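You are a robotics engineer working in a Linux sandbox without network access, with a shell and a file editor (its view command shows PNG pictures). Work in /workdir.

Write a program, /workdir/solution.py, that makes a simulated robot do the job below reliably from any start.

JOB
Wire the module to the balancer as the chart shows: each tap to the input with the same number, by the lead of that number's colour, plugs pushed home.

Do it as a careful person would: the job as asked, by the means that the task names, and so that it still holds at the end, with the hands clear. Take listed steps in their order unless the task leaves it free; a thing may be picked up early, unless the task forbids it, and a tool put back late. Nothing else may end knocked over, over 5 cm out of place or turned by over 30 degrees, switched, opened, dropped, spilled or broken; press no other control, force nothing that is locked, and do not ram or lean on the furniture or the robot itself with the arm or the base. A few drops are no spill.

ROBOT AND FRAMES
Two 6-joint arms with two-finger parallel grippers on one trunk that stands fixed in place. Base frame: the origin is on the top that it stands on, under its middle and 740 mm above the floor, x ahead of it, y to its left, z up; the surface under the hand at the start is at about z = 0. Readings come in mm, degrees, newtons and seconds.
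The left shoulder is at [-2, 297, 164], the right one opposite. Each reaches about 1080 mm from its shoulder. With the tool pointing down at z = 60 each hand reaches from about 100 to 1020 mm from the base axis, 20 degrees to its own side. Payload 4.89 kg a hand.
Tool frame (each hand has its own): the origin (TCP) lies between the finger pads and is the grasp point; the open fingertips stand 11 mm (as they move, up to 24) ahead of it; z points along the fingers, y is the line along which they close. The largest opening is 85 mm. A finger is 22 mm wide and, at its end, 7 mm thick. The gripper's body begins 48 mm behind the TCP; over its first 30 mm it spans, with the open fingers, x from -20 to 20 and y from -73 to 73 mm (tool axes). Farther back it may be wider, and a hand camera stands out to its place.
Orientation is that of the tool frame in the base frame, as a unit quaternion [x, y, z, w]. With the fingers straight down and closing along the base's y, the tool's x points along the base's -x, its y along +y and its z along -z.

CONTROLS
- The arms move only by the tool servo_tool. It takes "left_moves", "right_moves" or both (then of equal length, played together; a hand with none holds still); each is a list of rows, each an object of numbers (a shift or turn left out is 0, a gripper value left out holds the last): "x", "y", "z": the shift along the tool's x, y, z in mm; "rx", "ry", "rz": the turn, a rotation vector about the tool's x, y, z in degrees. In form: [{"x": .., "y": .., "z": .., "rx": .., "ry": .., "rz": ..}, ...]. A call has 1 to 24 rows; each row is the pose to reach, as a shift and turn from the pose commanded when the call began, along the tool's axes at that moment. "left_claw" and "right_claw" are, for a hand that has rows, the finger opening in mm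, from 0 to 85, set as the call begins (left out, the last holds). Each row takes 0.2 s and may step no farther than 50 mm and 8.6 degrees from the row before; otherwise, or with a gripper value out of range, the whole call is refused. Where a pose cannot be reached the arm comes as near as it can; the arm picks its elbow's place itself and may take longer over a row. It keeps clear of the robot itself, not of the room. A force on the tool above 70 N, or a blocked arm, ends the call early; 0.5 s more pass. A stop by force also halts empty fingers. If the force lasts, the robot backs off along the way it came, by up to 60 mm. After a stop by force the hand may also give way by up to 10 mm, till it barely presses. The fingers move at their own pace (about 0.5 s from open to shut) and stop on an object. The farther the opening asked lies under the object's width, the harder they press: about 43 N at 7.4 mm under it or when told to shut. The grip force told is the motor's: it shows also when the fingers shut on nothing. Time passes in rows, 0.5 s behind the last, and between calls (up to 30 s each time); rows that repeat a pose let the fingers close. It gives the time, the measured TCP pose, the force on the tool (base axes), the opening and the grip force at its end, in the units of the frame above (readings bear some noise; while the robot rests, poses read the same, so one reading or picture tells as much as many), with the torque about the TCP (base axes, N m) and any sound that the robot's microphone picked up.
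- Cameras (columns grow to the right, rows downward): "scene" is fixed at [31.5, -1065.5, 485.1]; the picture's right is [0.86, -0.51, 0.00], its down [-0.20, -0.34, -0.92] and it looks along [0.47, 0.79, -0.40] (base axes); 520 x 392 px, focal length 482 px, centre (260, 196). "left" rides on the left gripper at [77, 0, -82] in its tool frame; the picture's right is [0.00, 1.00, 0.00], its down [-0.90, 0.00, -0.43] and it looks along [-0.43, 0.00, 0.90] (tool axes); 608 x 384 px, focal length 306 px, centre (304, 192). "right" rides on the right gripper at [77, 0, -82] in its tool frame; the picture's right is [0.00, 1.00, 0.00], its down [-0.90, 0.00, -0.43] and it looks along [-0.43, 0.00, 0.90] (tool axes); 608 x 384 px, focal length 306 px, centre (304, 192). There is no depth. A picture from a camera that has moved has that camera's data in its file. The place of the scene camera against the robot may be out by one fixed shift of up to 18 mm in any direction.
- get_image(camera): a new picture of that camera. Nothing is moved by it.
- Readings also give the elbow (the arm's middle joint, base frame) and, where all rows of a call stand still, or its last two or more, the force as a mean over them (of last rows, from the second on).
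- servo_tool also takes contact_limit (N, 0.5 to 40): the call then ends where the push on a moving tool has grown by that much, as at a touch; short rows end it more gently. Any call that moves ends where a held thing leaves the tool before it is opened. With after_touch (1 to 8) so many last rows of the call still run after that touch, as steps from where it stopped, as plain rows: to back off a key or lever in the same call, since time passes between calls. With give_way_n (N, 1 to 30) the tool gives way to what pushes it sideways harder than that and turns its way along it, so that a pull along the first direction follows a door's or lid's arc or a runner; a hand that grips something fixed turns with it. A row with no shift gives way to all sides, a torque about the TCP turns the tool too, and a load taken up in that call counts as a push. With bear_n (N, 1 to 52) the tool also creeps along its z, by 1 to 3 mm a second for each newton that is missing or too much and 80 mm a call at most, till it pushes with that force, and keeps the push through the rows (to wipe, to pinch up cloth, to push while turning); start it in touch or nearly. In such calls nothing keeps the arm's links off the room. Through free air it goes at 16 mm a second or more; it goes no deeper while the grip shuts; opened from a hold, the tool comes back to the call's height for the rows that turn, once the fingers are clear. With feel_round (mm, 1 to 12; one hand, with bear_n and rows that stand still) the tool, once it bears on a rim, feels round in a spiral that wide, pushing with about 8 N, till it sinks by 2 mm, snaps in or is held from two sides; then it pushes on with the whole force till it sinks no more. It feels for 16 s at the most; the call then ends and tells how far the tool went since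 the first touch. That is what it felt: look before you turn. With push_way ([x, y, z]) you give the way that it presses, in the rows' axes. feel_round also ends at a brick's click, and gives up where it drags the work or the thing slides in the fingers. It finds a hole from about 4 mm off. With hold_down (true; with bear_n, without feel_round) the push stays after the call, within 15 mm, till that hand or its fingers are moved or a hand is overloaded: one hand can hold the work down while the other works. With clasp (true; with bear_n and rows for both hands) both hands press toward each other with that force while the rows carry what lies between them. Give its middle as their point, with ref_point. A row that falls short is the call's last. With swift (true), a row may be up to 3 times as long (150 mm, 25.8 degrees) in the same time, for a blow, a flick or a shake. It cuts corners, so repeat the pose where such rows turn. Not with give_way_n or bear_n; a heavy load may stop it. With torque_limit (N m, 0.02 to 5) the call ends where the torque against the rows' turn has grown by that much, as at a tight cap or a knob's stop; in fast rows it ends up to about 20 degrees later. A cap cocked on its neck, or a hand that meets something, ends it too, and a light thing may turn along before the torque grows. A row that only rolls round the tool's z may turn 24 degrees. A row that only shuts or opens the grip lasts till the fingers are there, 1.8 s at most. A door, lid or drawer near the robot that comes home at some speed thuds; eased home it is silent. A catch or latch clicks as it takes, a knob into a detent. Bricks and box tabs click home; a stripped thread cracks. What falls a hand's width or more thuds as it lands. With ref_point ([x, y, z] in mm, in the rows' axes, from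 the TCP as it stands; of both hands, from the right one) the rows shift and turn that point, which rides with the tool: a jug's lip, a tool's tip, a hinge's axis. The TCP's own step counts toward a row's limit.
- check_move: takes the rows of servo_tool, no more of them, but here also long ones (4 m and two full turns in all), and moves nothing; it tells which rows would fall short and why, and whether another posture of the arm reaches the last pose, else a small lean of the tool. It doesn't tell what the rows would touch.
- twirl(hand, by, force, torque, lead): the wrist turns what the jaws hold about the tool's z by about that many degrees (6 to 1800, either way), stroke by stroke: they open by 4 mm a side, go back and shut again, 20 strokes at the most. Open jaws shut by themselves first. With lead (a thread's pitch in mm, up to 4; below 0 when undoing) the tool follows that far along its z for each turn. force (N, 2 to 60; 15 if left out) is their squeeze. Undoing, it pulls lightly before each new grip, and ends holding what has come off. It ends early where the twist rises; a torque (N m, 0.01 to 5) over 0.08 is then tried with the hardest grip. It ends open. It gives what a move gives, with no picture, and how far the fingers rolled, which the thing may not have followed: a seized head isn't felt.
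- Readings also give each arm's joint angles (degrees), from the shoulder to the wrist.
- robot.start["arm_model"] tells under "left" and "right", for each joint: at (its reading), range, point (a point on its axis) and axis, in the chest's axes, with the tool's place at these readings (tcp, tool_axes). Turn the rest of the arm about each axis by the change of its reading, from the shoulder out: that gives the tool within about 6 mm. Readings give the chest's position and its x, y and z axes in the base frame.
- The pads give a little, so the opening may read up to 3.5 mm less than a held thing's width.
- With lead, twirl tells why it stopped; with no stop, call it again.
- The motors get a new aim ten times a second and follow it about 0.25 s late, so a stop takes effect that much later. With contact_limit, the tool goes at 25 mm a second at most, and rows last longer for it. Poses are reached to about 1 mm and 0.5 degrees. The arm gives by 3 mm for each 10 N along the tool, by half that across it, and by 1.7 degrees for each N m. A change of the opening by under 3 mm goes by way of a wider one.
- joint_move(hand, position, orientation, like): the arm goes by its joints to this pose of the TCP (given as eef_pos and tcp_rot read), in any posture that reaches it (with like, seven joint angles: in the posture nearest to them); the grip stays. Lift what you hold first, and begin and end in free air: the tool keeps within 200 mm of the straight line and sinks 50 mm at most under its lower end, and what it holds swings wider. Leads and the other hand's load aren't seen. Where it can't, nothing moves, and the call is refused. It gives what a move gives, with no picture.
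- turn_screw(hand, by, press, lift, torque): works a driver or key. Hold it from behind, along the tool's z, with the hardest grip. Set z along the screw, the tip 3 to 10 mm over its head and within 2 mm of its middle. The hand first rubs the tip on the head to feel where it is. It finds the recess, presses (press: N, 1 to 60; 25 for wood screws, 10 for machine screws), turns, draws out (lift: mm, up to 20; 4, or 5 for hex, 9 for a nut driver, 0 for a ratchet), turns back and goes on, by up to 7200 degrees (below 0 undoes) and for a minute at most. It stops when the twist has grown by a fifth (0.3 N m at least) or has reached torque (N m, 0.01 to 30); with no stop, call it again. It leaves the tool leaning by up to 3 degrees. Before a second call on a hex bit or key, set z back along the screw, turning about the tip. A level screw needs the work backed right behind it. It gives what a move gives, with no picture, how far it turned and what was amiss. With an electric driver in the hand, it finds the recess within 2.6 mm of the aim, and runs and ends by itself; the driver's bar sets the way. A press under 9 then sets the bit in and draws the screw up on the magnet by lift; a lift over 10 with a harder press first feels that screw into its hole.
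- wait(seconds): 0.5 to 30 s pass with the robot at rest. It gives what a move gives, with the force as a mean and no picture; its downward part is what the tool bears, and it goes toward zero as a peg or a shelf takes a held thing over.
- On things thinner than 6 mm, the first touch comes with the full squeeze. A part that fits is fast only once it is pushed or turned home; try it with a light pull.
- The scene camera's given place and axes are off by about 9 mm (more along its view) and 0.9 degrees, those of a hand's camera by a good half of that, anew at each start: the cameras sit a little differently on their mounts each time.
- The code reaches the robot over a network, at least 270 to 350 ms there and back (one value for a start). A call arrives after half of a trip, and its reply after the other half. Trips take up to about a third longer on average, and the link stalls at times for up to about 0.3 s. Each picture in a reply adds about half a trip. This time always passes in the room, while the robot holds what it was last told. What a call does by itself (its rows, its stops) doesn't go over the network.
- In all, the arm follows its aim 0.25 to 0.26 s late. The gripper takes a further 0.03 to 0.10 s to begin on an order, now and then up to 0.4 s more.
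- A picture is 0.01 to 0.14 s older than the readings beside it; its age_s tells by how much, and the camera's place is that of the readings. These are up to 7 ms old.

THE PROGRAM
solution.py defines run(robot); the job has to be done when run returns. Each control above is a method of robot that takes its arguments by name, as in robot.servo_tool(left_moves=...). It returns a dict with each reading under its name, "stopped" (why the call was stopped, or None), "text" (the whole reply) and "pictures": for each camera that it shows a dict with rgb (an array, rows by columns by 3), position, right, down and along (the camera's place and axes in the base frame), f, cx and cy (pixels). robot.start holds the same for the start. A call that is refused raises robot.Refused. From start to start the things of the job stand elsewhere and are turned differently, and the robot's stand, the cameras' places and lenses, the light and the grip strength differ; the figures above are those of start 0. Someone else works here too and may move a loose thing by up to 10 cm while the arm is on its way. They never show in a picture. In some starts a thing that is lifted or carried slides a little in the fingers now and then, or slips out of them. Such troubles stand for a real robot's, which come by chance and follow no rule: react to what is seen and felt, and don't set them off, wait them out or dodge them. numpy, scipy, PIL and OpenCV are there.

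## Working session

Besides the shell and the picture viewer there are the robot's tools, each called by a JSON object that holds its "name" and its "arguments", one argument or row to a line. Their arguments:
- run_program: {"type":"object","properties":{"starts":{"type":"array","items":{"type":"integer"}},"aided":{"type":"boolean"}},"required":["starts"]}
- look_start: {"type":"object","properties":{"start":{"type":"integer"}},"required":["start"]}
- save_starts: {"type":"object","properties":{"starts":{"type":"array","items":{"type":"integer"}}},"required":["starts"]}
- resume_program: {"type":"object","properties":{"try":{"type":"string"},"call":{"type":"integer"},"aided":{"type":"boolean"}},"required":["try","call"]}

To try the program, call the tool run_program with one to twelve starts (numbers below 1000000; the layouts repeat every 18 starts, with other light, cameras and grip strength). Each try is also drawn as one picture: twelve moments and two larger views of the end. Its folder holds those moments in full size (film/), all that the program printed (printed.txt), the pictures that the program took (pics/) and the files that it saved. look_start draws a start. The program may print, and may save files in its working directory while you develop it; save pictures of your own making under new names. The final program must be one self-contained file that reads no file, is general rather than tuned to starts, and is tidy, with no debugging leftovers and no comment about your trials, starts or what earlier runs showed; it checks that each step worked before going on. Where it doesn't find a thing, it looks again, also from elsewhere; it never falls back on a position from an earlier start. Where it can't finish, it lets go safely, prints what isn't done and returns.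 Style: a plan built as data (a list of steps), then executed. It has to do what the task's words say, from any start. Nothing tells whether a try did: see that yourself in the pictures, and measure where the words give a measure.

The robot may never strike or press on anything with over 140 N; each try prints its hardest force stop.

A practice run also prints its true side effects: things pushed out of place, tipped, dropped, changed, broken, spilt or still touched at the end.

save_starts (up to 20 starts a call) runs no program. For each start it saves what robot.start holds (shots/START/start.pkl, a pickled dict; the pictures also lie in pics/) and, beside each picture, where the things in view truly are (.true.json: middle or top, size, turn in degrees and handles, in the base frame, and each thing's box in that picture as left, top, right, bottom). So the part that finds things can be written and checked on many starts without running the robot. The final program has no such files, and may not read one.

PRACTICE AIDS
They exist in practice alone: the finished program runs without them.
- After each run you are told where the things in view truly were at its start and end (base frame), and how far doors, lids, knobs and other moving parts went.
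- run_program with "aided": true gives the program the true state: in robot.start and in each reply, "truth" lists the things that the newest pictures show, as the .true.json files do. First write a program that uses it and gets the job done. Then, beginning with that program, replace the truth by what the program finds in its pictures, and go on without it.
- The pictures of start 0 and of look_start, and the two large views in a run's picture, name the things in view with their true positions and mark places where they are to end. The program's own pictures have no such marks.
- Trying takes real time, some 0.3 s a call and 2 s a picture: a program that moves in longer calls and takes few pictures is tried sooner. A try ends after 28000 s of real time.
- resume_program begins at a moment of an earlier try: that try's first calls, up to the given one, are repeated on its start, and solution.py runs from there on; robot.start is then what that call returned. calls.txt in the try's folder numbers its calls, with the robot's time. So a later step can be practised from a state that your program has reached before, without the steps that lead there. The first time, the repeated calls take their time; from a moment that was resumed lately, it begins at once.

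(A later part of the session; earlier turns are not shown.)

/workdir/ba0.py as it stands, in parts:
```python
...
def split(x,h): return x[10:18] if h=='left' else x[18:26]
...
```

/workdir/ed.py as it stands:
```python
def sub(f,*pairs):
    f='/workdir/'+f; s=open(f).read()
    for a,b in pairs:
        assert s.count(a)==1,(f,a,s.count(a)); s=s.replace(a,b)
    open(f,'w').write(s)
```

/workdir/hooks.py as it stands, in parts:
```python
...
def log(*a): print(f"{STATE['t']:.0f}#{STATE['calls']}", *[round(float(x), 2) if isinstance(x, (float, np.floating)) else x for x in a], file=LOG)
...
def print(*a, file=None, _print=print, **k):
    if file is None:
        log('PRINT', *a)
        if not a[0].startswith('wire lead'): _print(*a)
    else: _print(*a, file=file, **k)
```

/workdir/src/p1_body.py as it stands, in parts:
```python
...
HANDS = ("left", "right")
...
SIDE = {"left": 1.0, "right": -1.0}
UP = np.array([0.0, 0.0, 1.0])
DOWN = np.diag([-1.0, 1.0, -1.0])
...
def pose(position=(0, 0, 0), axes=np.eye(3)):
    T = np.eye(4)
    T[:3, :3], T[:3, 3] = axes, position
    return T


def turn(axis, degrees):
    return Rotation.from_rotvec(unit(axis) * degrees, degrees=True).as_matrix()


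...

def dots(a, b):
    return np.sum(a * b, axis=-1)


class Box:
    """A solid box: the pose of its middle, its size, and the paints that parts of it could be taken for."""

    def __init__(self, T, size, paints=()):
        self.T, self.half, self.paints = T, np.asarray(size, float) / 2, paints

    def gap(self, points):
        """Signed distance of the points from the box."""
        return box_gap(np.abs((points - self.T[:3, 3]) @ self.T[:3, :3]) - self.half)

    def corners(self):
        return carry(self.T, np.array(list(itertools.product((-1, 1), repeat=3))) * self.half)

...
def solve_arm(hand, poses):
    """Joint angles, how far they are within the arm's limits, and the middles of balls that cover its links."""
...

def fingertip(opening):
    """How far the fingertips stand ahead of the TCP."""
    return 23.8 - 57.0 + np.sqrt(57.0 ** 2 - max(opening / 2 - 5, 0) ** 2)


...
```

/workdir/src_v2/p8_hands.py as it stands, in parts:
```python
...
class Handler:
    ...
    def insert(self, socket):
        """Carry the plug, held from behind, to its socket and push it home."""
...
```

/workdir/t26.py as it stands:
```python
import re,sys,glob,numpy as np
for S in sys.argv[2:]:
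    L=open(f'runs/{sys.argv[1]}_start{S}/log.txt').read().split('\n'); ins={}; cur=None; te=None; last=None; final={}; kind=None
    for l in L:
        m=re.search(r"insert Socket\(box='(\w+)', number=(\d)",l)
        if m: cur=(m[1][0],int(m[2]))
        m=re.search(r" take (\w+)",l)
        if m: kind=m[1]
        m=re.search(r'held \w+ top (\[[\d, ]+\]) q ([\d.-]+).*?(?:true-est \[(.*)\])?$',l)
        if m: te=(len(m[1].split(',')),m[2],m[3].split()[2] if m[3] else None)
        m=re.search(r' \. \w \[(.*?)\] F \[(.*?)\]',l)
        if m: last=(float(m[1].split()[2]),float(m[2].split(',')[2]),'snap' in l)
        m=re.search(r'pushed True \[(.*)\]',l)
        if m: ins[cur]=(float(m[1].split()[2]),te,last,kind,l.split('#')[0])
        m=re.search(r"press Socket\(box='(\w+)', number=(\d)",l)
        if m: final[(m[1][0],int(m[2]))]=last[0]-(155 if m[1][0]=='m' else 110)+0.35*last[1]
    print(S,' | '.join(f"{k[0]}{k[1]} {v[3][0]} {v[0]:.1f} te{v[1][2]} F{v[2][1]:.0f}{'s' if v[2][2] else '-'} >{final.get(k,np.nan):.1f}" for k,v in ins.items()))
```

```bash
cd /workdir; cat dv.py cw.py lg.py; cat lib.py | head -20
```

```text
from lib import *
import pickle
def load(path):
    d=pickle.load(open(path,'rb')); vs=[]
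    for x in d['views']:
        v=View.__new__(View); v.__dict__.update(x); vs.append(v)
        if 'png' in x: v.rgb=cv2.imdecode(x['png'],1)
    for h in HANDS:
        m=[np.median(v.rgb[:240:4,::4],axis=(0,1)) for v in vs[:13] if v.hand==h]
        for v in vs:
            if v.hand==h and not hasattr(v,'mat'): v.mat=np.median(m,axis=0)
    d['views']=vs; return d
def sheet(ims,out,cols,sc=1,labels=None):
    ims=[cv2.resize(np.ascontiguousarray(i),None,fx=sc,fy=sc,interpolation=cv2.INTER_CUBIC if sc>1 else cv2.INTER_AREA) for i in ims]
    H=max(i.shape[0] for i in ims);W=max(i.shape[1] for i in ims)
    rows=(len(ims)+cols-1)//cols
    M=np.zeros((rows*H,cols*W,3),np.uint8)
    for k,i in enumerate(ims):
        if i.ndim==2: i=np.dstack([i]*3)
        i=i.copy()
        if labels: cv2.putText(i,str(labels[k]),(3,12),0,0.4,(255,0,255),1)
        M[k//cols*H:k//cols*H+i.shape[0],k%cols*W:k%cols*W+i.shape[1]]=i
    cv2.imwrite(out,M[...,::-1])
def ortho(v,x0,x1,y0,y1,z,res=1.0,grid=50):
    xs=np.arange(x1,x0,-res); ys=np.arange(y1,y0,-res)
    X,Y=np.meshgrid(xs,ys,indexing='ij')
    p=v.project(np.dstack([X,Y,np.full_like(X,z)])).astype(np.float32)
    im=cv2.remap(v.rgb,p[...,0],p[...,1],cv2.INTER_CUBIC)
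    if grid:
        for x in range(int(np.ceil(x0/grid))*grid,int(x1),grid):
            r=int((x1-x)/res); im[min(r,len(xs)-1),::4]=(255,0,0); cv2.putText(im,str(x),(0,r),0,0.35,(255,255,0),1)
        for y in range(int(np.ceil(y0/grid))*grid,int(y1),grid):
            c=int((y1-y)/res); im[::4,min(c,len(ys)-1)]=(255,0,0); cv2.putText(im,str(y),(c,im.shape[0]-3),0,0.35,(255,255,0),1)
    return im
def draw_box(im,v,b,col=(255,0,255),sc=1):
    c=b.corners()
    for i in range(8):
        for j in range(i+1,8):
            if bin(i^j).count('1')==1:
                P=c[i]+np.linspace(0,1,12)[:,None]*(c[j]-c[i]); P=P[v.depth(P)>20]
                if len(P)>1: cv2.polylines(im,[np.round(((v.project(P)+.5)*sc-.5)*16).astype(np.int32)],False,col,1,cv2.LINE_AA,4)
import json,glob
def truth(s):
    out=[]
    for f in sorted(glob.glob(f'/workdir/shots/{s%18}/pics/*.true.json')):
        t=json.load(open(f)); t=t if isinstance(t,list) else t['things']
        for x in t:
            if 'plug' in x['name'] and not any(distance(x['centre'],o['centre'])<3 for o in out): out.append(x)
    return out
def scatter(sets,xr,yr,size=600,step=(.1,.1)):
    im=np.full((size,size,3),235,np.uint8)
    fx=lambda x:((x-xr[0])/(xr[1]-xr[0])*(size-1)); fy=lambda y:((yr[1]-y)/(yr[1]-yr[0])*(size-1))
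    for x in np.arange(np.ceil(xr[0]/step[0])*step[0],xr[1],step[0]): im[:,int(fx(x))]=200; cv2.putText(im,f'{x:.2g}' if abs(x)>1e-6 else '0',(int(fx(x)),size-3),0,.35,(0,0,0))
    for y in np.arange(np.ceil(yr[0]/step[1])*step[1],yr[1],step[1]): im[int(fy(y))]=200; cv2.putText(im,f'{y:.2g}' if abs(y)>1e-6 else '0',(0,int(fy(y))),0,.35,(0,0,0))
    for x,y,c in sets:
        X=np.clip(fx(x),0,size-2).astype(int);Y=np.clip(fy(y),0,size-2).astype(int)
        for a in (0,1):
            for b in (0,1): im[Y+a,X+b]=c
    return im
PAINT=dict(black=(0,0,0),brown=(120,70,30),red=(230,0,0),orange=(255,130,0),yellow=(220,220,0),green=(0,170,0),blue=(0,0,255),white=(255,0,255),gold=(0,230,230),mat=(130,160,190),teal=(0,110,110),grey=(140,140,140))

def bare_rig():
    rig=Rig.__new__(Rig); rig.solids,rig.loose,rig.aside,rig.loads,rig.mat=[],[],{},{},{}; rig.random=np.random.default_rng(0)
    rig.at={h:PARKING[h][0] for h in HANDS}; rig.aim=dict(rig.at); rig.opening={h:85 for h in HANDS}; return rig
def bench_of(d):
    b=Bench(bare_rig()); b.rows=d['rows']; b.chart=d.get('chart'); b.furnish(); V=d['views']
    for h in HANDS:
        b.tables[h]=paint_table(np.median(np.vstack([v.rgb[:240:4,::4].reshape(-1,3) for v in V[:13] if v.hand==h]),axis=0))
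    b.see=lambda vs:[(interpret(v,b.things(),b.tables[v.hand]),v)[1] for v in vs]
    v=b.see([v for v in V if v.tag=='chart'][:1])
    if v and b.chart is None:
        b.try_looks=lambda h,P:v
        try: b.order=b.read_chart()
        except Trouble as t: b.order=t
    return b
def groups(d):
    G={}
    for v in d['views']:
        if isinstance(v.tag,tuple): G.setdefault(v.tag[:2],[]).append(v)
    return G
def crop(v,im,P,mm=45,size=180):
    c=v.project(P); s=size/(2*mm*v.f/v.depth(P)); M=np.array([[s,0,size/2-s*c[0]],[0,s,size/2-s*c[1]]])
    return cv2.warpAffine(im,M,(size,size),flags=cv2.INTER_CUBIC),M
def show(v):
    pal=np.array([PAINT[k] for k in PAINTS]+[(200,200,200)],float)
    return np.clip(v.shares/255.@pal+(1-v.shares.sum(2,keepdims=True)/255.)*255,0,255).astype(np.uint8)
np.set_printoptions(precision=2,suppress=True,linewidth=200)

def from_png(f,hand):
    j=json.load(open(f[:-3]+'json')); j['rgb']=cv2.imread(f)[...,::-1].copy()
    class R: at={h:np.eye(4) for h in HANDS}; opening={h:0 for h in HANDS}; mount={h:(np.eye(4),np.zeros(3)) for h in HANDS}; mat={}
    return View(hand,j,R)
def draw_plug(v,T,P=None,mm=40,size=150,im=None):
    im,M=crop(v,v.rgb if im is None else im,T[:3,3] if P is None else P,mm,size); im=im.copy()
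    px=lambda Q:np.round((v.project(carry(T,np.array(Q,float)))@M[:,:2].T+M[:,2])*16).astype(np.int32)
    c=Box(np.eye(4),2*BODY).corners(); eye=carry(inverse(T),v.eye); hid=int(np.argmin(c@np.sign(eye)))
    for i in range(8):
        for j in range(i+1,8):
            if bin(i^j).count('1')==1 and hid not in(i,j): cv2.polylines(im,[px([c[i],c[j]])],False,(255,0,255),1,cv2.LINE_AA,4)
    cv2.polylines(im,[px([[0,0,16],[0,0,34]])],False,(0,255,255),1,cv2.LINE_AA,4); cv2.polylines(im,[px([[7.5,0,8],[20,0,8]])],False,(0,255,0),1,cv2.LINE_AA,4)
    return im

class Run:
        import os
        s.path=path if os.path.exists(path) else glob.glob(f'/workdir/runs/*{path}')[0]; d=pickle.load(open(s.path+'/bench.pkl','rb')); s.d=d
        rig=bare_rig(); rig.mat=d['mat']; rig.mount=d['mounts']; s.rig=rig
        b=s.b=Bench(rig); b.rows=d['rows']; b.chart=d['chart']; b.furnish(); b.tables={h:paint_table(m) for h,m in d['mat'].items()}
        s.fits=[]
        if os.path.exists(s.path+'/fits.pkl'):
          with open(s.path+'/fits.pkl','rb') as f:
            while True:
                try: s.fits.append(pickle.load(f))
                except EOFError: break
    def view(s,n,see=True):
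        x=pickle.load(open(f'{s.path}/view{n:03d}.pkl','rb')); v=View.__new__(View); v.__dict__.update(x); v.rgb=cv2.imdecode(x['png'],1); v.n=n
        v.correct(*s.rig.mount[v.hand]); v.mat=s.rig.mat[v.hand]
        if 'rows' in x and x['rows']: s.b.rows=x['rows']
        if see: interpret(v,s.b.things(),s.b.tables[v.hand])
        return v
"""cw.py COLS MM run:x,y,z:n,n,n ...  crops round a point"""
import sys
from dv import *
ims=[];lab=[]
for a in sys.argv[3:]:
    name,p,ns=a.split(':'); name=name if '_' in name else open('cur').read().strip()+'_start'+name
    r=Run(name); p=np.array([float(x) for x in p.split(',')])
    for n in ns.split(','):
        v=r.view(int(n),False); ims.append(crop(v,v.rgb,p,float(sys.argv[2]),260)[0]); lab.append(f"{name} v{n}")
sheet(ims,'v/a.png',int(sys.argv[1]),1,lab)
import sys,re,glob
f=glob.glob(f'/workdir/runs/*{sys.argv[1]}/log.txt')[0]; a,b=(int(sys.argv[2]),int(sys.argv[3])) if len(sys.argv)>3 else (0,1e9)
last=""
for l in open(f):
    m=re.match(r'(\d+)#',l)
    if not m or not a<=int(m[1])<=b or 'TROUBLE in connect' in l and '-c' not in sys.argv and last==l.split(' : ')[-1]: continue
    last=l.split(' : ')[-1]
    l=re.sub(r'\s+',' ',l).replace('[ ','[').replace(' ]',']').replace('Socket(box=','').replace('number=','').replace('stopped in row','row').replace(' (left hand)','').replace(' (right hand)','').replace('TROUBLE in','!!').replace('tip moved','tip').replace('true-est','te').replace('anchor None','').replace("'",'')
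    l=re.sub(r'(?<![\d.])(-?\d{2,})\.\d*',r'\1',l)
    print(l[:200])
import glob as _g
for _p in sorted(_g.glob('/workdir/src/p*.py')): exec(compile(open(_p).read(),_p,'exec'))
```

```bash
cd /workdir; grep -n -B3 -A3 "pop" runs/015_start*/log.txt runs/011*/log.txt runs/012*/log.txt 2>/dev/null | cut -c1-190 | sed 's/runs\///; s/\/log.txt//' | head -70; grep -h "  module " runs/015_start*/log.txt | awk '{$1="";print}' | grep True | head -30
```

```text
015_start0-60-407#209 study [ 275.2 -158.    59. ]
015_start0-61-417#216   fit red [61, 62, 63] [ 276.3 -152.    71.7] q 0.8 lead 0.15 pin z -1.0 boot z 0.03 true-est [-1.5 -0.7 -0.7]
015_start0-62-417#216 take top right merit 3.07 open 23 slant 2.37 anchor None
015_start0:63:432#223    . r [ 275.7 -150.8  128.8] F [-0.7, -0.8, -0.2] w 13.3 heard: pop
015_start0-64-432#223 tow [530.1  -4.6  13.5]
015_start0-65-432#223   noway right [175.8 301.2 110. ] from [ 275.4 -151.4  129.4]
015_start0-66-432#223   noway right [175.8 301.2 110. ] from [ 275.4 -151.4  129.4]
--
015_start1-482-2708#1377 study [ 404.7 -127.8  103. ]
015_start1-483-2717#1383   fit green [356, 357, 358] [ 411.9 -141.7  116.9] q 0.84 lead 0.19 pin z -1.0 boot z 0.02
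015_start1-484-2717#1383 take body right merit -6.34 open 25 slant 1.19 anchor None
015_start1:485:2730#1390    . r [ 412.7 -142.7  175.7] F [-0.5, -0.4, -1.8] w 15.0 heard: pop
015_start1-486-2730#1390 tow [ 393.7 -327.    17.4]
015_start1-487-2730#1390   noway right [ 124.7 -599.2  110. ] from [ 411.9 -142.4  175.5]
015_start1-488-2730#1390   noway right [ 124.7 -599.2  110. ] from [ 411.9 -142.4  175.5]
--
015_start16-18-163#89 study [275.7 -84.4  71. ]
015_start16-19-174#96   fit orange [31, 32, 33] [275.6 -84.3  71.8] q 0.76 lead 0.18 pin z -1.0 boot z 0.04 true-est [-0.9  0.2 -0.8]
015_start16-20-174#96 take top right merit -1.45 open 19 slant 13.91 anchor None
015_start16:21:188#102    . r [280.7 -84.1 132.9] F [0.6, 0.0, -0.1] w 13.4 heard: pop
015_start16-22-188#102 tow [427.8  41.3   6. ]
015_start16-23-188#102   noway right [275.7 500.1 110. ] from [280.3 -82.9 132. ]
015_start16-24-188#102   noway right [275.7 500.1 110. ] from [280.3 -82.9 132. ]
--
015_start16-245-1691#828    . r [ 472.2 -251.3  208.1] F [-0.3, 0.7, -1.2] w 2.5 stopped in row 3 (right hand): LIMIT
015_start16-246-1691#828   TROUBLE in tow : the right hand was stopped on its way
015_start16-247-1691#828 put_down [ 387.7 -507.9    3. ]
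015_start16:248:1706#829    . r [ 397.6 -486.1  100.3] F [0.0, -0.1, 0.4] w 2.5 heard: pop
015_start16-249-1713#832   TROUBLE in connect : the right hand was stopped on its way
015_start16-250-1713#832 PRINT wire lead 6: the right hand was stopped on its way
015_start16-251-1713#832 connect ===== green ['module', 'balancer'] stuck [ 448.6 -276.4   16.2]
--
015_start2-245-1592#804 study [ 275.8 -215.1   71. ]
015_start2-246-1602#810   fit yellow [197, 198, 199] [ 276.6 -215.1   73.1] q 0.71 lead 0.14 pin z -1.0 boot z 0.02 true-est [-1.8 -0.9 -0.1]
015_start2-247-1602#810 take top right merit 4.45 open 19 slant 1.19 anchor None
015_start2:248:1617#817    . r [ 274.4 -216.4  122.4] F [0.8, 0.2, -0.1] w 12.8 heard: pop
015_start2-249-1617#817 tow [ 228.6 -469.9   11.9]
015_start2-250-1629#818    . r [ 427.4 -262.2  246.4] F [-3.9, -4.7, -5.0] w 12.8 stopped in row 8 (right hand): LIMIT
015_start2-251-1629#818   TROUBLE in tow : the right hand was stopped on its way
--
015_start3-203-1258#633 study [274.7 -15.8  71. ]
015_start3-204-1271#640   fit yellow [144, 145, 146] [274.8 -15.5  71.1] q 0.72 lead 0.06 pin z -1.0 boot z 0.06 true-est [-0.3 -0.9 -0.1]
015_start3-205-1271#640 take top right merit -3.64 open 23 slant 28.95 anchor None
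015_start3:206:1285#647    . r [284.3 -18.6 120.4] F [0.8, 0.1, -0.2] w 13.4 heard: pop
015_start3-207-1285#647 tow [ 223.5 -250.6   16.8]
015_start3-208-1301#648    . r [ 513.6 -132.   216.6] F [-5.3, -1.9, -3.2] w 12.9 stopped in row 10 (right hand): LIMIT
015_start3-209-1301#648   TROUBLE in tow : the right hand was stopped on its way
--
015_start5-95-744#372    . l [420.  182.5 168.6] F [0.0, -3.2, -3.1] w 2.4 stopped in row 2 (left hand): LIMIT
015_start5-96-744#372   TROUBLE in put_down : the left hand was stopped on its way
015_start5-97-744#372 put_down [301. 274.   3.]
015_start5:98:757#373    . l [301.  272.5 103.1] F [0.3, 0.3, 0.2] w 2.4 heard: pop
015_start5-99-763#376   TROUBLE in connect : the left hand was stopped on its way
015_start5-100-763#376 PRINT wire lead 2: the left hand was stopped on its way
015_start5-101-763#376 connect ===== brown ['balancer'] stuck None
--
015_start6-107-888#434 study [274.2 309.   71. ]
015_start6-108-900#441   fit black [101, 102, 103] [274.8 309.6  74. ] q 0.51 lead 0.05 pin z -1.0 boot z 0.03 true-est [-0.2 -1.   1. ]
015_start6-109-900#441 take top left merit 5.31 open 23 slant 3.38 anchor None
015_start6:110:915#449    . l [271.8 307.8 122.1] F [0.3, 0.1, -0.2] w 12.8 heard: pop
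015_start6-111-915#449 tow [351.8 318.    0. ]
015_start6-112-945#450 insert Socket(box='balancer', number=0)
015_start6-113-977#454   held black top [104, 105] q 0.42 tip moved [ 1.3  0.1 -2.2] deg 1.44 true-est [ 1.4 -0.7 -1.8]
--
015_start6-122-1033#488 study [274.2 309.   71. ]
015_start6-123-1044#495   fit black [118, 119, 120] [274.6 309.6  73.2] q 0.5 lead 0.05 pin z -1.0 boot z 0.03 true-est [ 0.1 -1.1 -0.2]
015_start6-124-1044#495 take top left merit 3.31 open 23 slant 3.71 anchor None
015_start6:125:1058#501    . l [272.  305.7 131.2] F [0.6, -0.3, -0.9] w 13.4 heard: pop
015_start6-126-1058#501 tow [351.8 318.    0. ]
015_start6-127-1088#502 insert Socket(box='balancer', number=0)
 module True [ 1.1 -0.3 0.8]
 module True [ 1.6 -0.7 0. ]
 module True [-1.5 0.5 0. ]
 module True [ 1.2 0.7 -1.2]
 module True [ 1.3 -0.6 0.9]
 module True [ 1. -0.4 0.8]
 module True [-1.1 -0.1 -0.8]
```

```bash
cd /workdir; for d in runs/017_start* runs/018_start*; do if grep -q "width \(4[5-9]\|5[0-9]\)" $d/log.txt; then echo == $d; grep -E "WAY|grasp|pull|END|AFTER|GONE" $d/log.txt | cut -c1-200 | head -14; fi; done | head -90
```

```text
== runs/017_start21
59#39 WAY ends [ 449.5 -328.4    9.6] gap 9.59 tip 11.26 v 14
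59#39 grasp right -9.32 z [-0.   0.1 -1. ]
79#50 pull 3/50 8 10 20 peak [-12.4 -16.2   1.6] moved [-16.7  -4.4   2. ]
100#65 WAY hook [ 449.9 -327.6    9.6] gap 9.15 tip 10.61 v 21
100#65 grasp left -2.33 z [ 0.6  0.  -0.8]
117#72 pull  peak [0. 0. 0.] moved [0.5 0.  0.8]
134#82 WAY wiggle [ 449.9 -327.8    9. ] gap 9.2 tip 10.66 v 28
134#82 grasp right -5.12 z [-0. -0. -1.]
218#150 pull 4/2 10 18 24 32/2 30 30 33 37/2 40 41 38 30/2 26 34 38 46/2 42 37 29 23/2 25 46 48 41/2 34 34 23 29/2 42 47 43 41/2 27 21 27 44/3 48 42 34 30/3 22 31 42 48/3 42 36 29 22/3 32 40 48 42/3 3
241#165 WAY along [ 449.8 -327.6    9.1] gap 9.31 tip 10.65 v 33
241#165 grasp right -5.46 z [-0. -0. -1.]
266#182 pull 2/2 1 2 8 14/2 23 30 41 41/3 47 13 peak [ 20.3  40.3 -12.4] moved [  4.6 -28.3  -8.1]
292#194 WAY ends [ 225.7 -250.    10.7] gap 13.39 tip 24.39 v 40
292#194 no grasp
== runs/017_start23
70#43 WAY ends [ 176.7 -262.5   10.9] gap 11.33 tip 17.44 v 14
70#43 grasp left -13.9 z [ 0.  0. -1.]
110#74 pull 4/50 8 11 4 1/2 1 1 1 1/2 1 1 0 1/2 1 1 1 1/2 1 1 0 1/2 1 1 1 peak [10.6 -0.5 -0.4] moved [-31.6   0.4   4.4]
== runs/017_start3
58#39 WAY hook [ 449.3 -327.6    9.4] gap 9.29 tip 11.05 v 14
58#39 grasp left -6.66 z [ 0.6 -0.1 -0.8]
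73#46 pull  peak [0. 0. 0.] moved [-0.6  2.2 -1.6]
90#56 WAY ends [ 448.9 -327.6    9.2] gap 9.66 tip 11.37 v 21
90#56 grasp right -9.39 z [-0.   0.1 -1. ]
108#69 pull 3/50 8 10 13 18/50 20 25 peak [ -8.8 -23.2   0.5] moved [-21.9  -5.    1.6]
129#84 WAY along [ 448.4 -325.6   12.4] gap 10.16 tip 10.34 v 26
129#84 grasp right -4.87 z [-0. -0. -1.]
149#98 pull 1/2 3 10 17 24/1 33 42 52 peak [ 17.7  47.8 -11.1] moved [  3.1 -19.7  -4.9]
168#113 WAY wiggle [ 448.6 -325.7   11.3] gap 9.95 tip 10.61 v 33
168#113 grasp right -5.3 z [-0. -0. -1.]
243#179 pull 1/2 2 4 5 13/2 20 23 26 33/2 40 45 38 31/2 20 23 39 47/2 47 42 30 16/2 24 40 45 47/2 36 29 24 26/2 39 48 46 39/2 33 22 23 42/2 47 48 39 27/2 18 25 44 50/2 42 42 31 18/2 25 43 48 47/2 35 2
264#191 WAY hook [ 225.4 -249.1   11.4] gap 13.25 tip 24.43 v 40
264#191 grasp right 8.24 z [ 0.1 -0.3 -0.9]
== runs/017_start5
77#47 WAY hook [ 177.7 -262.8   10.9] gap 11.19 tip 17.5 v 15
77#47 no grasp
95#55 WAY ends [ 177.5 -262.7   11.2] gap 11.31 tip 17.51 v 20
95#55 grasp left -25.57 z [-0. -0. -1.]
113#66 pull 2/50 6 7 12 15/50 17 peak [-6.8 15.2  1.1] moved [-20.    4.2   0.8]
142#83 WAY along [ 176.8 -262.5   12.1] gap 12.08 tip 21.01 v 25
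142#83 no grasp
163#93 WAY wiggle [ 176.5 -262.8   11. ] gap 12.37 tip 21.18 v 29
163#93 no grasp
== runs/017_start9
46#35 WAY hook [ 510.3 -426.4   10.9] gap 9.6 tip 10.09 v 14
46#35 no grasp
54#41 WAY ends [ 509.8 -426.3   12.4] gap 9.12 tip 9.75 v 17
54#41 grasp right -9.06 z [-0.   0.1 -1. ]
70#51 pull 5/50 7 9 13 1/0 peak [-12.6  -1.    3. ] moved [16.8  0.4  0.7]
88#65 WAY along [ 509.7 -426.3   12.8] gap 9.06 tip 11.27 v 22
88#65 grasp right -7.96 z [-0. -0. -1.]
106#77 pull 8/2 16 26 39 48/2 60 peak [-6.6 60.   2.3] moved [-4.7 -4.7 -2.8]
124#92 WAY wiggle [ 508.6 -425.4   12.9] gap 7.94 tip 11.02 v 29
124#92 grasp right -8.51 z [-0. -0. -1.]
152#114 pull 5/2 8 14 20 31/2 38 35 31 32/2 34 39 46 47/2 67 peak [-14.8  51.  -41.3] moved [-0.9 -3.3  7.6]
== runs/018_start21
63#39 WAY ('body',) [ 449.7 -328.3    9.4] boot [ 446.6 -321.3   17.2] [-0.4 -0.1  0.9] v 14
79#45 grasp body right -9.46 y [ 0.1 -1.  -0.1] z [-0.   0.1 -1. ] True width 49.9 [-0.5 -0.3  0.2]
86#53 pull [0. 0. 1.] 4 6 8 10 12 14 peak [ -2.5  -2.3 -13.9] moved [-0.7 -0.1 12.3] w 49.9 v 20
89#56 pull [ 1. -0. -0.] 12 16 peak [-14.9  -3.2  -5.3] moved [ 2.4 -0.2  3.1] w 49.9 v 21
111#69 WAY ('top', 'body') [ 448.9 -328.5   13.6] boot [ 446.2 -321.9   22. ] [-0.3 -0.2  0.9] v 22
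111#69 no grasp
129#79 WAY ('top', 'body') [ 449.4 -328.7   13.4] boot [ 455.7 -320.7   17.4] [0.9 0.  0.4] v 27
129#79 no grasp
147#89 WAY ('top', 'body') [ 449.  -328.4   14. ] boot [ 446.5 -321.8   22.3] [-0.3 -0.2  0.9] v 32
147#89 no grasp
== runs/018_start27
52#35 WAY ('body',) [ 510.5 -426.2   11.5] boot [ 511.  -434.7   18.3] [ 0.  -0.1  1. ] v 14
65#41 grasp body right -12.36 y [-0.   1.   0.1] z [-0.   0.1 -1. ] True width 50.4 [ 3.9 -1.  -0.7]
72#49 pull [0. 0. 1.] 5 7 6 6 4 5 peak [ 4.5 -2.1 -4.2] moved [-0.5  0.6 16.1] w 50.4 v 18
77#54 pull [-1. -0. -0.] 9 10 13 18 peak [17.6 -1.3  1.5] moved [-5.4 -1.2  4.5] w 50.0 v 19
97#67 WAY ('top', 'body') [ 509.9 -424.1   19.2] boot [ 503.5 -432.9   20.4] [-1.  -0.1  0.1] v 20
97#67 no grasp
110#75 WAY ('top', 'body') [ 510.1 -424.1   18.7] boot [ 503.6 -432.7   20.5] [-1.  -0.1  0.1] v 25
110#75 no grasp
128#85 WAY ('top', 'body') [ 509.9 -424.1   19. ] boot [ 503.5 -432.9   20.4] [-1.  -0.1  0.1] v 29
128#85 no grasp
== runs/018_start3
61#39 WAY ('body',) [ 449.3 -327.8    9.5] boot [ 446.  -320.8   17.4] [-0.4 -0.1  0.9] v 14
77#45 grasp body right -9.38 y [ 0.  -1.  -0.1] z [-0.   0.1 -1. ] True width 49.9 [-0.9 -2.6  0.3]
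82#51 pull [ 0. -1.  0.] 2 7 13 17 peak [-4.1 16.4  2. ] moved [-0.7 -6.2  0. ] w 49.9 v 20
88#56 pull [-0.  1. -0.] 8 14 16 peak [ -3.8 -15.7   0.4] moved [-0.6  4.6 -0.1] w 49.9 v 21
104#71 pull [ 0. -1.  0.] 3 8 12 18 20 26 30 36 40 44 50 52 58 peak [-6.6 57.3  9. ] moved [ -4.  -22.5   1.2] w 49.3 v 22
107#74 pull [0. 0. 1.] 22 peak [-14.   17.4   1.1] moved [ 0.  0. -1.] w 50.5 v 23
109#76 pull [ 1. -0. -0.] 27 peak [-20.   18.3   2.9] moved [ 0.6 -0.1  0.6] w 50.5 v 24
129#89 WAY ('top', 'body') [ 449.2 -330.2   13.6] boot [ 455.7 -321.4   13.3] [0.9 0.2 0.3] v 25
129#89 no grasp
144#97 WAY ('top', 'body') [ 449.1 -329.9   13.2] boot [ 455.7 -321.2   12.7] [0.9 0.2 0.3] v 30
144#97 no grasp
```

```bash
cd /workdir; rm -rf src_v3; cp -r src src_v3
python3 - <<'E'
from ed import sub
sub('src/p1_body.py',
('''def dots(a, b):
    return np.sum(a * b, axis=-1)
''','''def dots(a, b):
    return np.sum(a * b, axis=-1)


def wrapped(degrees):
    return (degrees + 180) % 360 - 180


def bearing(v):
    return np.degrees(np.arctan2(v[..., 1], v[..., 0]))


def heading(T):
    """The bearing of the x axis once the pose is swung, the shortest way, till its z points down."""
    return np.degrees(np.arctan2(T[..., 1, 0] + T[..., 0, 1], T[..., 0, 0] - T[..., 1, 1]))
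'''),
('''def fingertip(opening):''','''def wrist_yaw(hand, poses):
    """How far the joints turn the tool about the vertical, whole turns included."""
    joints = solve_arm(hand, poses)[0]
    return SIDE[hand] * (joints[:, 5] - joints[:, 0])


def fingertip(opening):'''))
E
python3 - <<'E'
import sys; sys.path.insert(0,'/workdir')
from lib import *
for h in HANDS:
    P=np.array([pose([400,y,100],turn(UP,a)@turn([1,0,0],t)@DOWN) for y,a,t in ((0,0,0),(0,40,0),(0,-100,0),(200,40,0),(0,40,30))])
    print(h,wrist_yaw(h,P).round(),heading(P).round())
E
grep -n "caught\|Load(" src/*.py | head -20; python3 t26.py 015 0 4 2>&1 | head -20
```

```text
left [   0.   40. -100.   40.   41.] [ 180. -140.   80. -140. -140.]
right [  -0.   40. -100.   40.   42.] [ 180. -140.   80. -140. -140.]
src/p2_rig.py:183:        other, load = self.standing(OTHER[hand]), self.loads.get(hand, Load(0.0, None, 0.0))
src/p2_rig.py:224:        """Go to the goal if there is a route: swiftly with an empty hand, feeling for a caught lead with a full one."""
src/p7_grasp.py:133:        caught = (np.abs(local[:, 0]) < 11.5) & (np.abs(local[:, 1]) < opening / 2) & (local[:, 2] < TIP - 0.5)
src/p7_grasp.py:135:        merit -= 7 * min(np.sum(gaps < 0) / 25, 1.5) + 13 * min(caught.sum() / 16, 1)
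src/p8_hands.py:71:        rig.loads[hand] = Load(np.clip(self.hang(), 25, 60), anchor, LEASH - 0.5 * self.hang())
0 m3 t 1.8 te-1.2 F1s >1.0 | b3 p 0.9 te-1.2 F2s >1.1 | b2 t 1.1 te-1.1 F1- >1.6 | m2 p 1.5 te-1.6 F1- >1.5 | m1 p 6.8 te-2.8 F5- >5.1 | b1 p 0.5 te0.6 F2s >1.5 | b0 p 2.1 te-2.2 F0s >1.5 | m0 p 3.1 te0. F5- >4.8 | b4 t 3.9 te-1.9 F-4- >5.7 | m4 p 2.3 te-2.5 F19s >1.5 | m5 p 1.2 te-0.6 F2s >1.4 | b5 p 7.6 teNone F0- >1.5 | b6 p 1.2 teNone F1- >1.4 | m6 p 0.3 teNone F18s >1.6 | b7 t 0.4 teNone F0s >1.1 | m7 p 2.3 teNone F24s >4.8
4 m3 p 0.7 te-0.2 F19s >1.4 | b3 p 1.6 te-1.4 F-0s >1.6 | b2 p 5.3 te-2.7 F4s >5.7 | m2 p 0.5 te-0.5 F21s >1.7 | m1 p 1.1 te-0.4 F20s >1.5 | b1 p 1.7 te-1.7 F1s >1.5 | m0 t 1.0 te-0.1 F0s >1.7 | b0 p 1.4 te-1.2 F21s >1.9 | b4 t 6.5 te0.4 F1- >1.7 | m4 p 0.7 te-0.6 F0s >1.8 | b5 p 0.7 teNone F1s >1.7 | m5 p 0.4 te-0.1 F0s >1.3 | b6 p 1.2 teNone F0s >1.7 | m6 p 0.5 teNone F1s >1.3 | b7 p 4.8 teNone F-0- >1.4 | m7 p 2.8 teNone F5- >6.0
```

```bash
cd /workdir; python3 - <<'E'
import re,glob,numpy as np
D=[]
for f in glob.glob('runs/015_start*/log.txt'):
    prev=[]
    for l in open(f):
        m=re.search(r' \. \w \[(.*?)\] F \[(.*?)\]',l)
        if m: prev.append((float(m[1].split()[2]),float(m[2].split(',')[2])))
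        m=re.search(r"press Socket\(box='(\w+)', number=(\d)",l)
        if m and prev: D.append((prev[-1][0]-(155.8 if m[1][0]=='m' else 110.8),prev[-1][1]))
        if 'press' in l or 'pushed' in l: prev=[]
D=np.array(D); D=D[np.argsort(D[:,1])]
print(' '.join(f'{F:.0f}:{z:.1f}' for z,F in D))
E
```

```text
-0:0.0 0:0.1 0:0.0 0:0.1 0:0.1 0:0.1 0:0.1 1:0.3 1:0.2 1:0.2 1:0.0 1:0.1 1:0.1 1:0.2 1:0.1 1:0.3 1:-0.1 1:0.1 1:0.1 1:0.1 1:0.1 1:0.2 1:0.0 1:-0.1 1:0.1 1:0.0 1:0.1 1:0.2 1:0.2 1:0.2 1:0.1 1:0.2 1:0.2 1:0.2 1:0.2 1:0.0 1:0.2 1:0.1 1:0.1 1:0.1 1:0.1 1:0.1 1:0.0 1:0.1 1:0.1 1:0.2 1:0.2 1:0.2 1:0.1 1:0.3 1:0.1 1:0.2 1:-0.1 1:-0.1 1:0.0 1:0.4 1:0.2 1:-0.1 1:0.1 1:0.0 1:0.1 1:0.0 2:0.0 2:-0.1 2:0.2 2:0.1 2:0.0 2:0.1 2:0.1 2:0.2 2:0.0 2:0.1 2:0.0 2:0.4 2:0.1 2:-0.1 2:0.1 2:0.2 2:0.0 2:0.0 2:0.1 2:0.2 2:0.0 2:0.0 2:0.1 2:0.4 2:0.1 2:0.0 2:0.1 2:0.0 2:0.1 2:0.1 2:0.2 2:0.2 2:0.2 2:0.2 2:0.4 2:0.0 2:-0.1 2:-0.1 2:0.0 2:0.2 2:0.3 2:0.1 2:0.0 2:0.1 2:0.0 2:0.2 2:0.3 2:-0.1 2:0.1 2:0.0 2:0.2 2:0.2 2:0.0 2:-0.1 2:-0.1 2:0.0 2:0.1 2:0.0 2:0.1 2:0.3 2:0.2 2:0.2 2:0.1 2:0.2 2:0.1 2:0.1 2:0.1 2:0.0 2:0.3 2:0.1 2:0.3 3:0.0 3:0.4 3:0.1 3:0.8 3:0.1 3:2.0 3:0.0 4:2.3 4:2.1 4:2.5 4:2.1 4:1.3 4:1.3 4:2.5 4:2.5 4:2.4 4:2.5 5:1.4 5:2.2 5:3.0 5:2.6 5:1.4 5:2.0 5:2.5 5:2.3 5:2.4 5:2.1 6:2.1 6:2.3 6:2.4 6:2.5 6:2.0 6:2.5 6:2.8 6:2.9 6:2.3 6:2.8 6:2.0 6:2.4 6:2.9 7:2.5 7:2.8 7:2.4 7:2.2 8:2.1 8:2.2 8:2.4 8:2.2 8:2.2
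```

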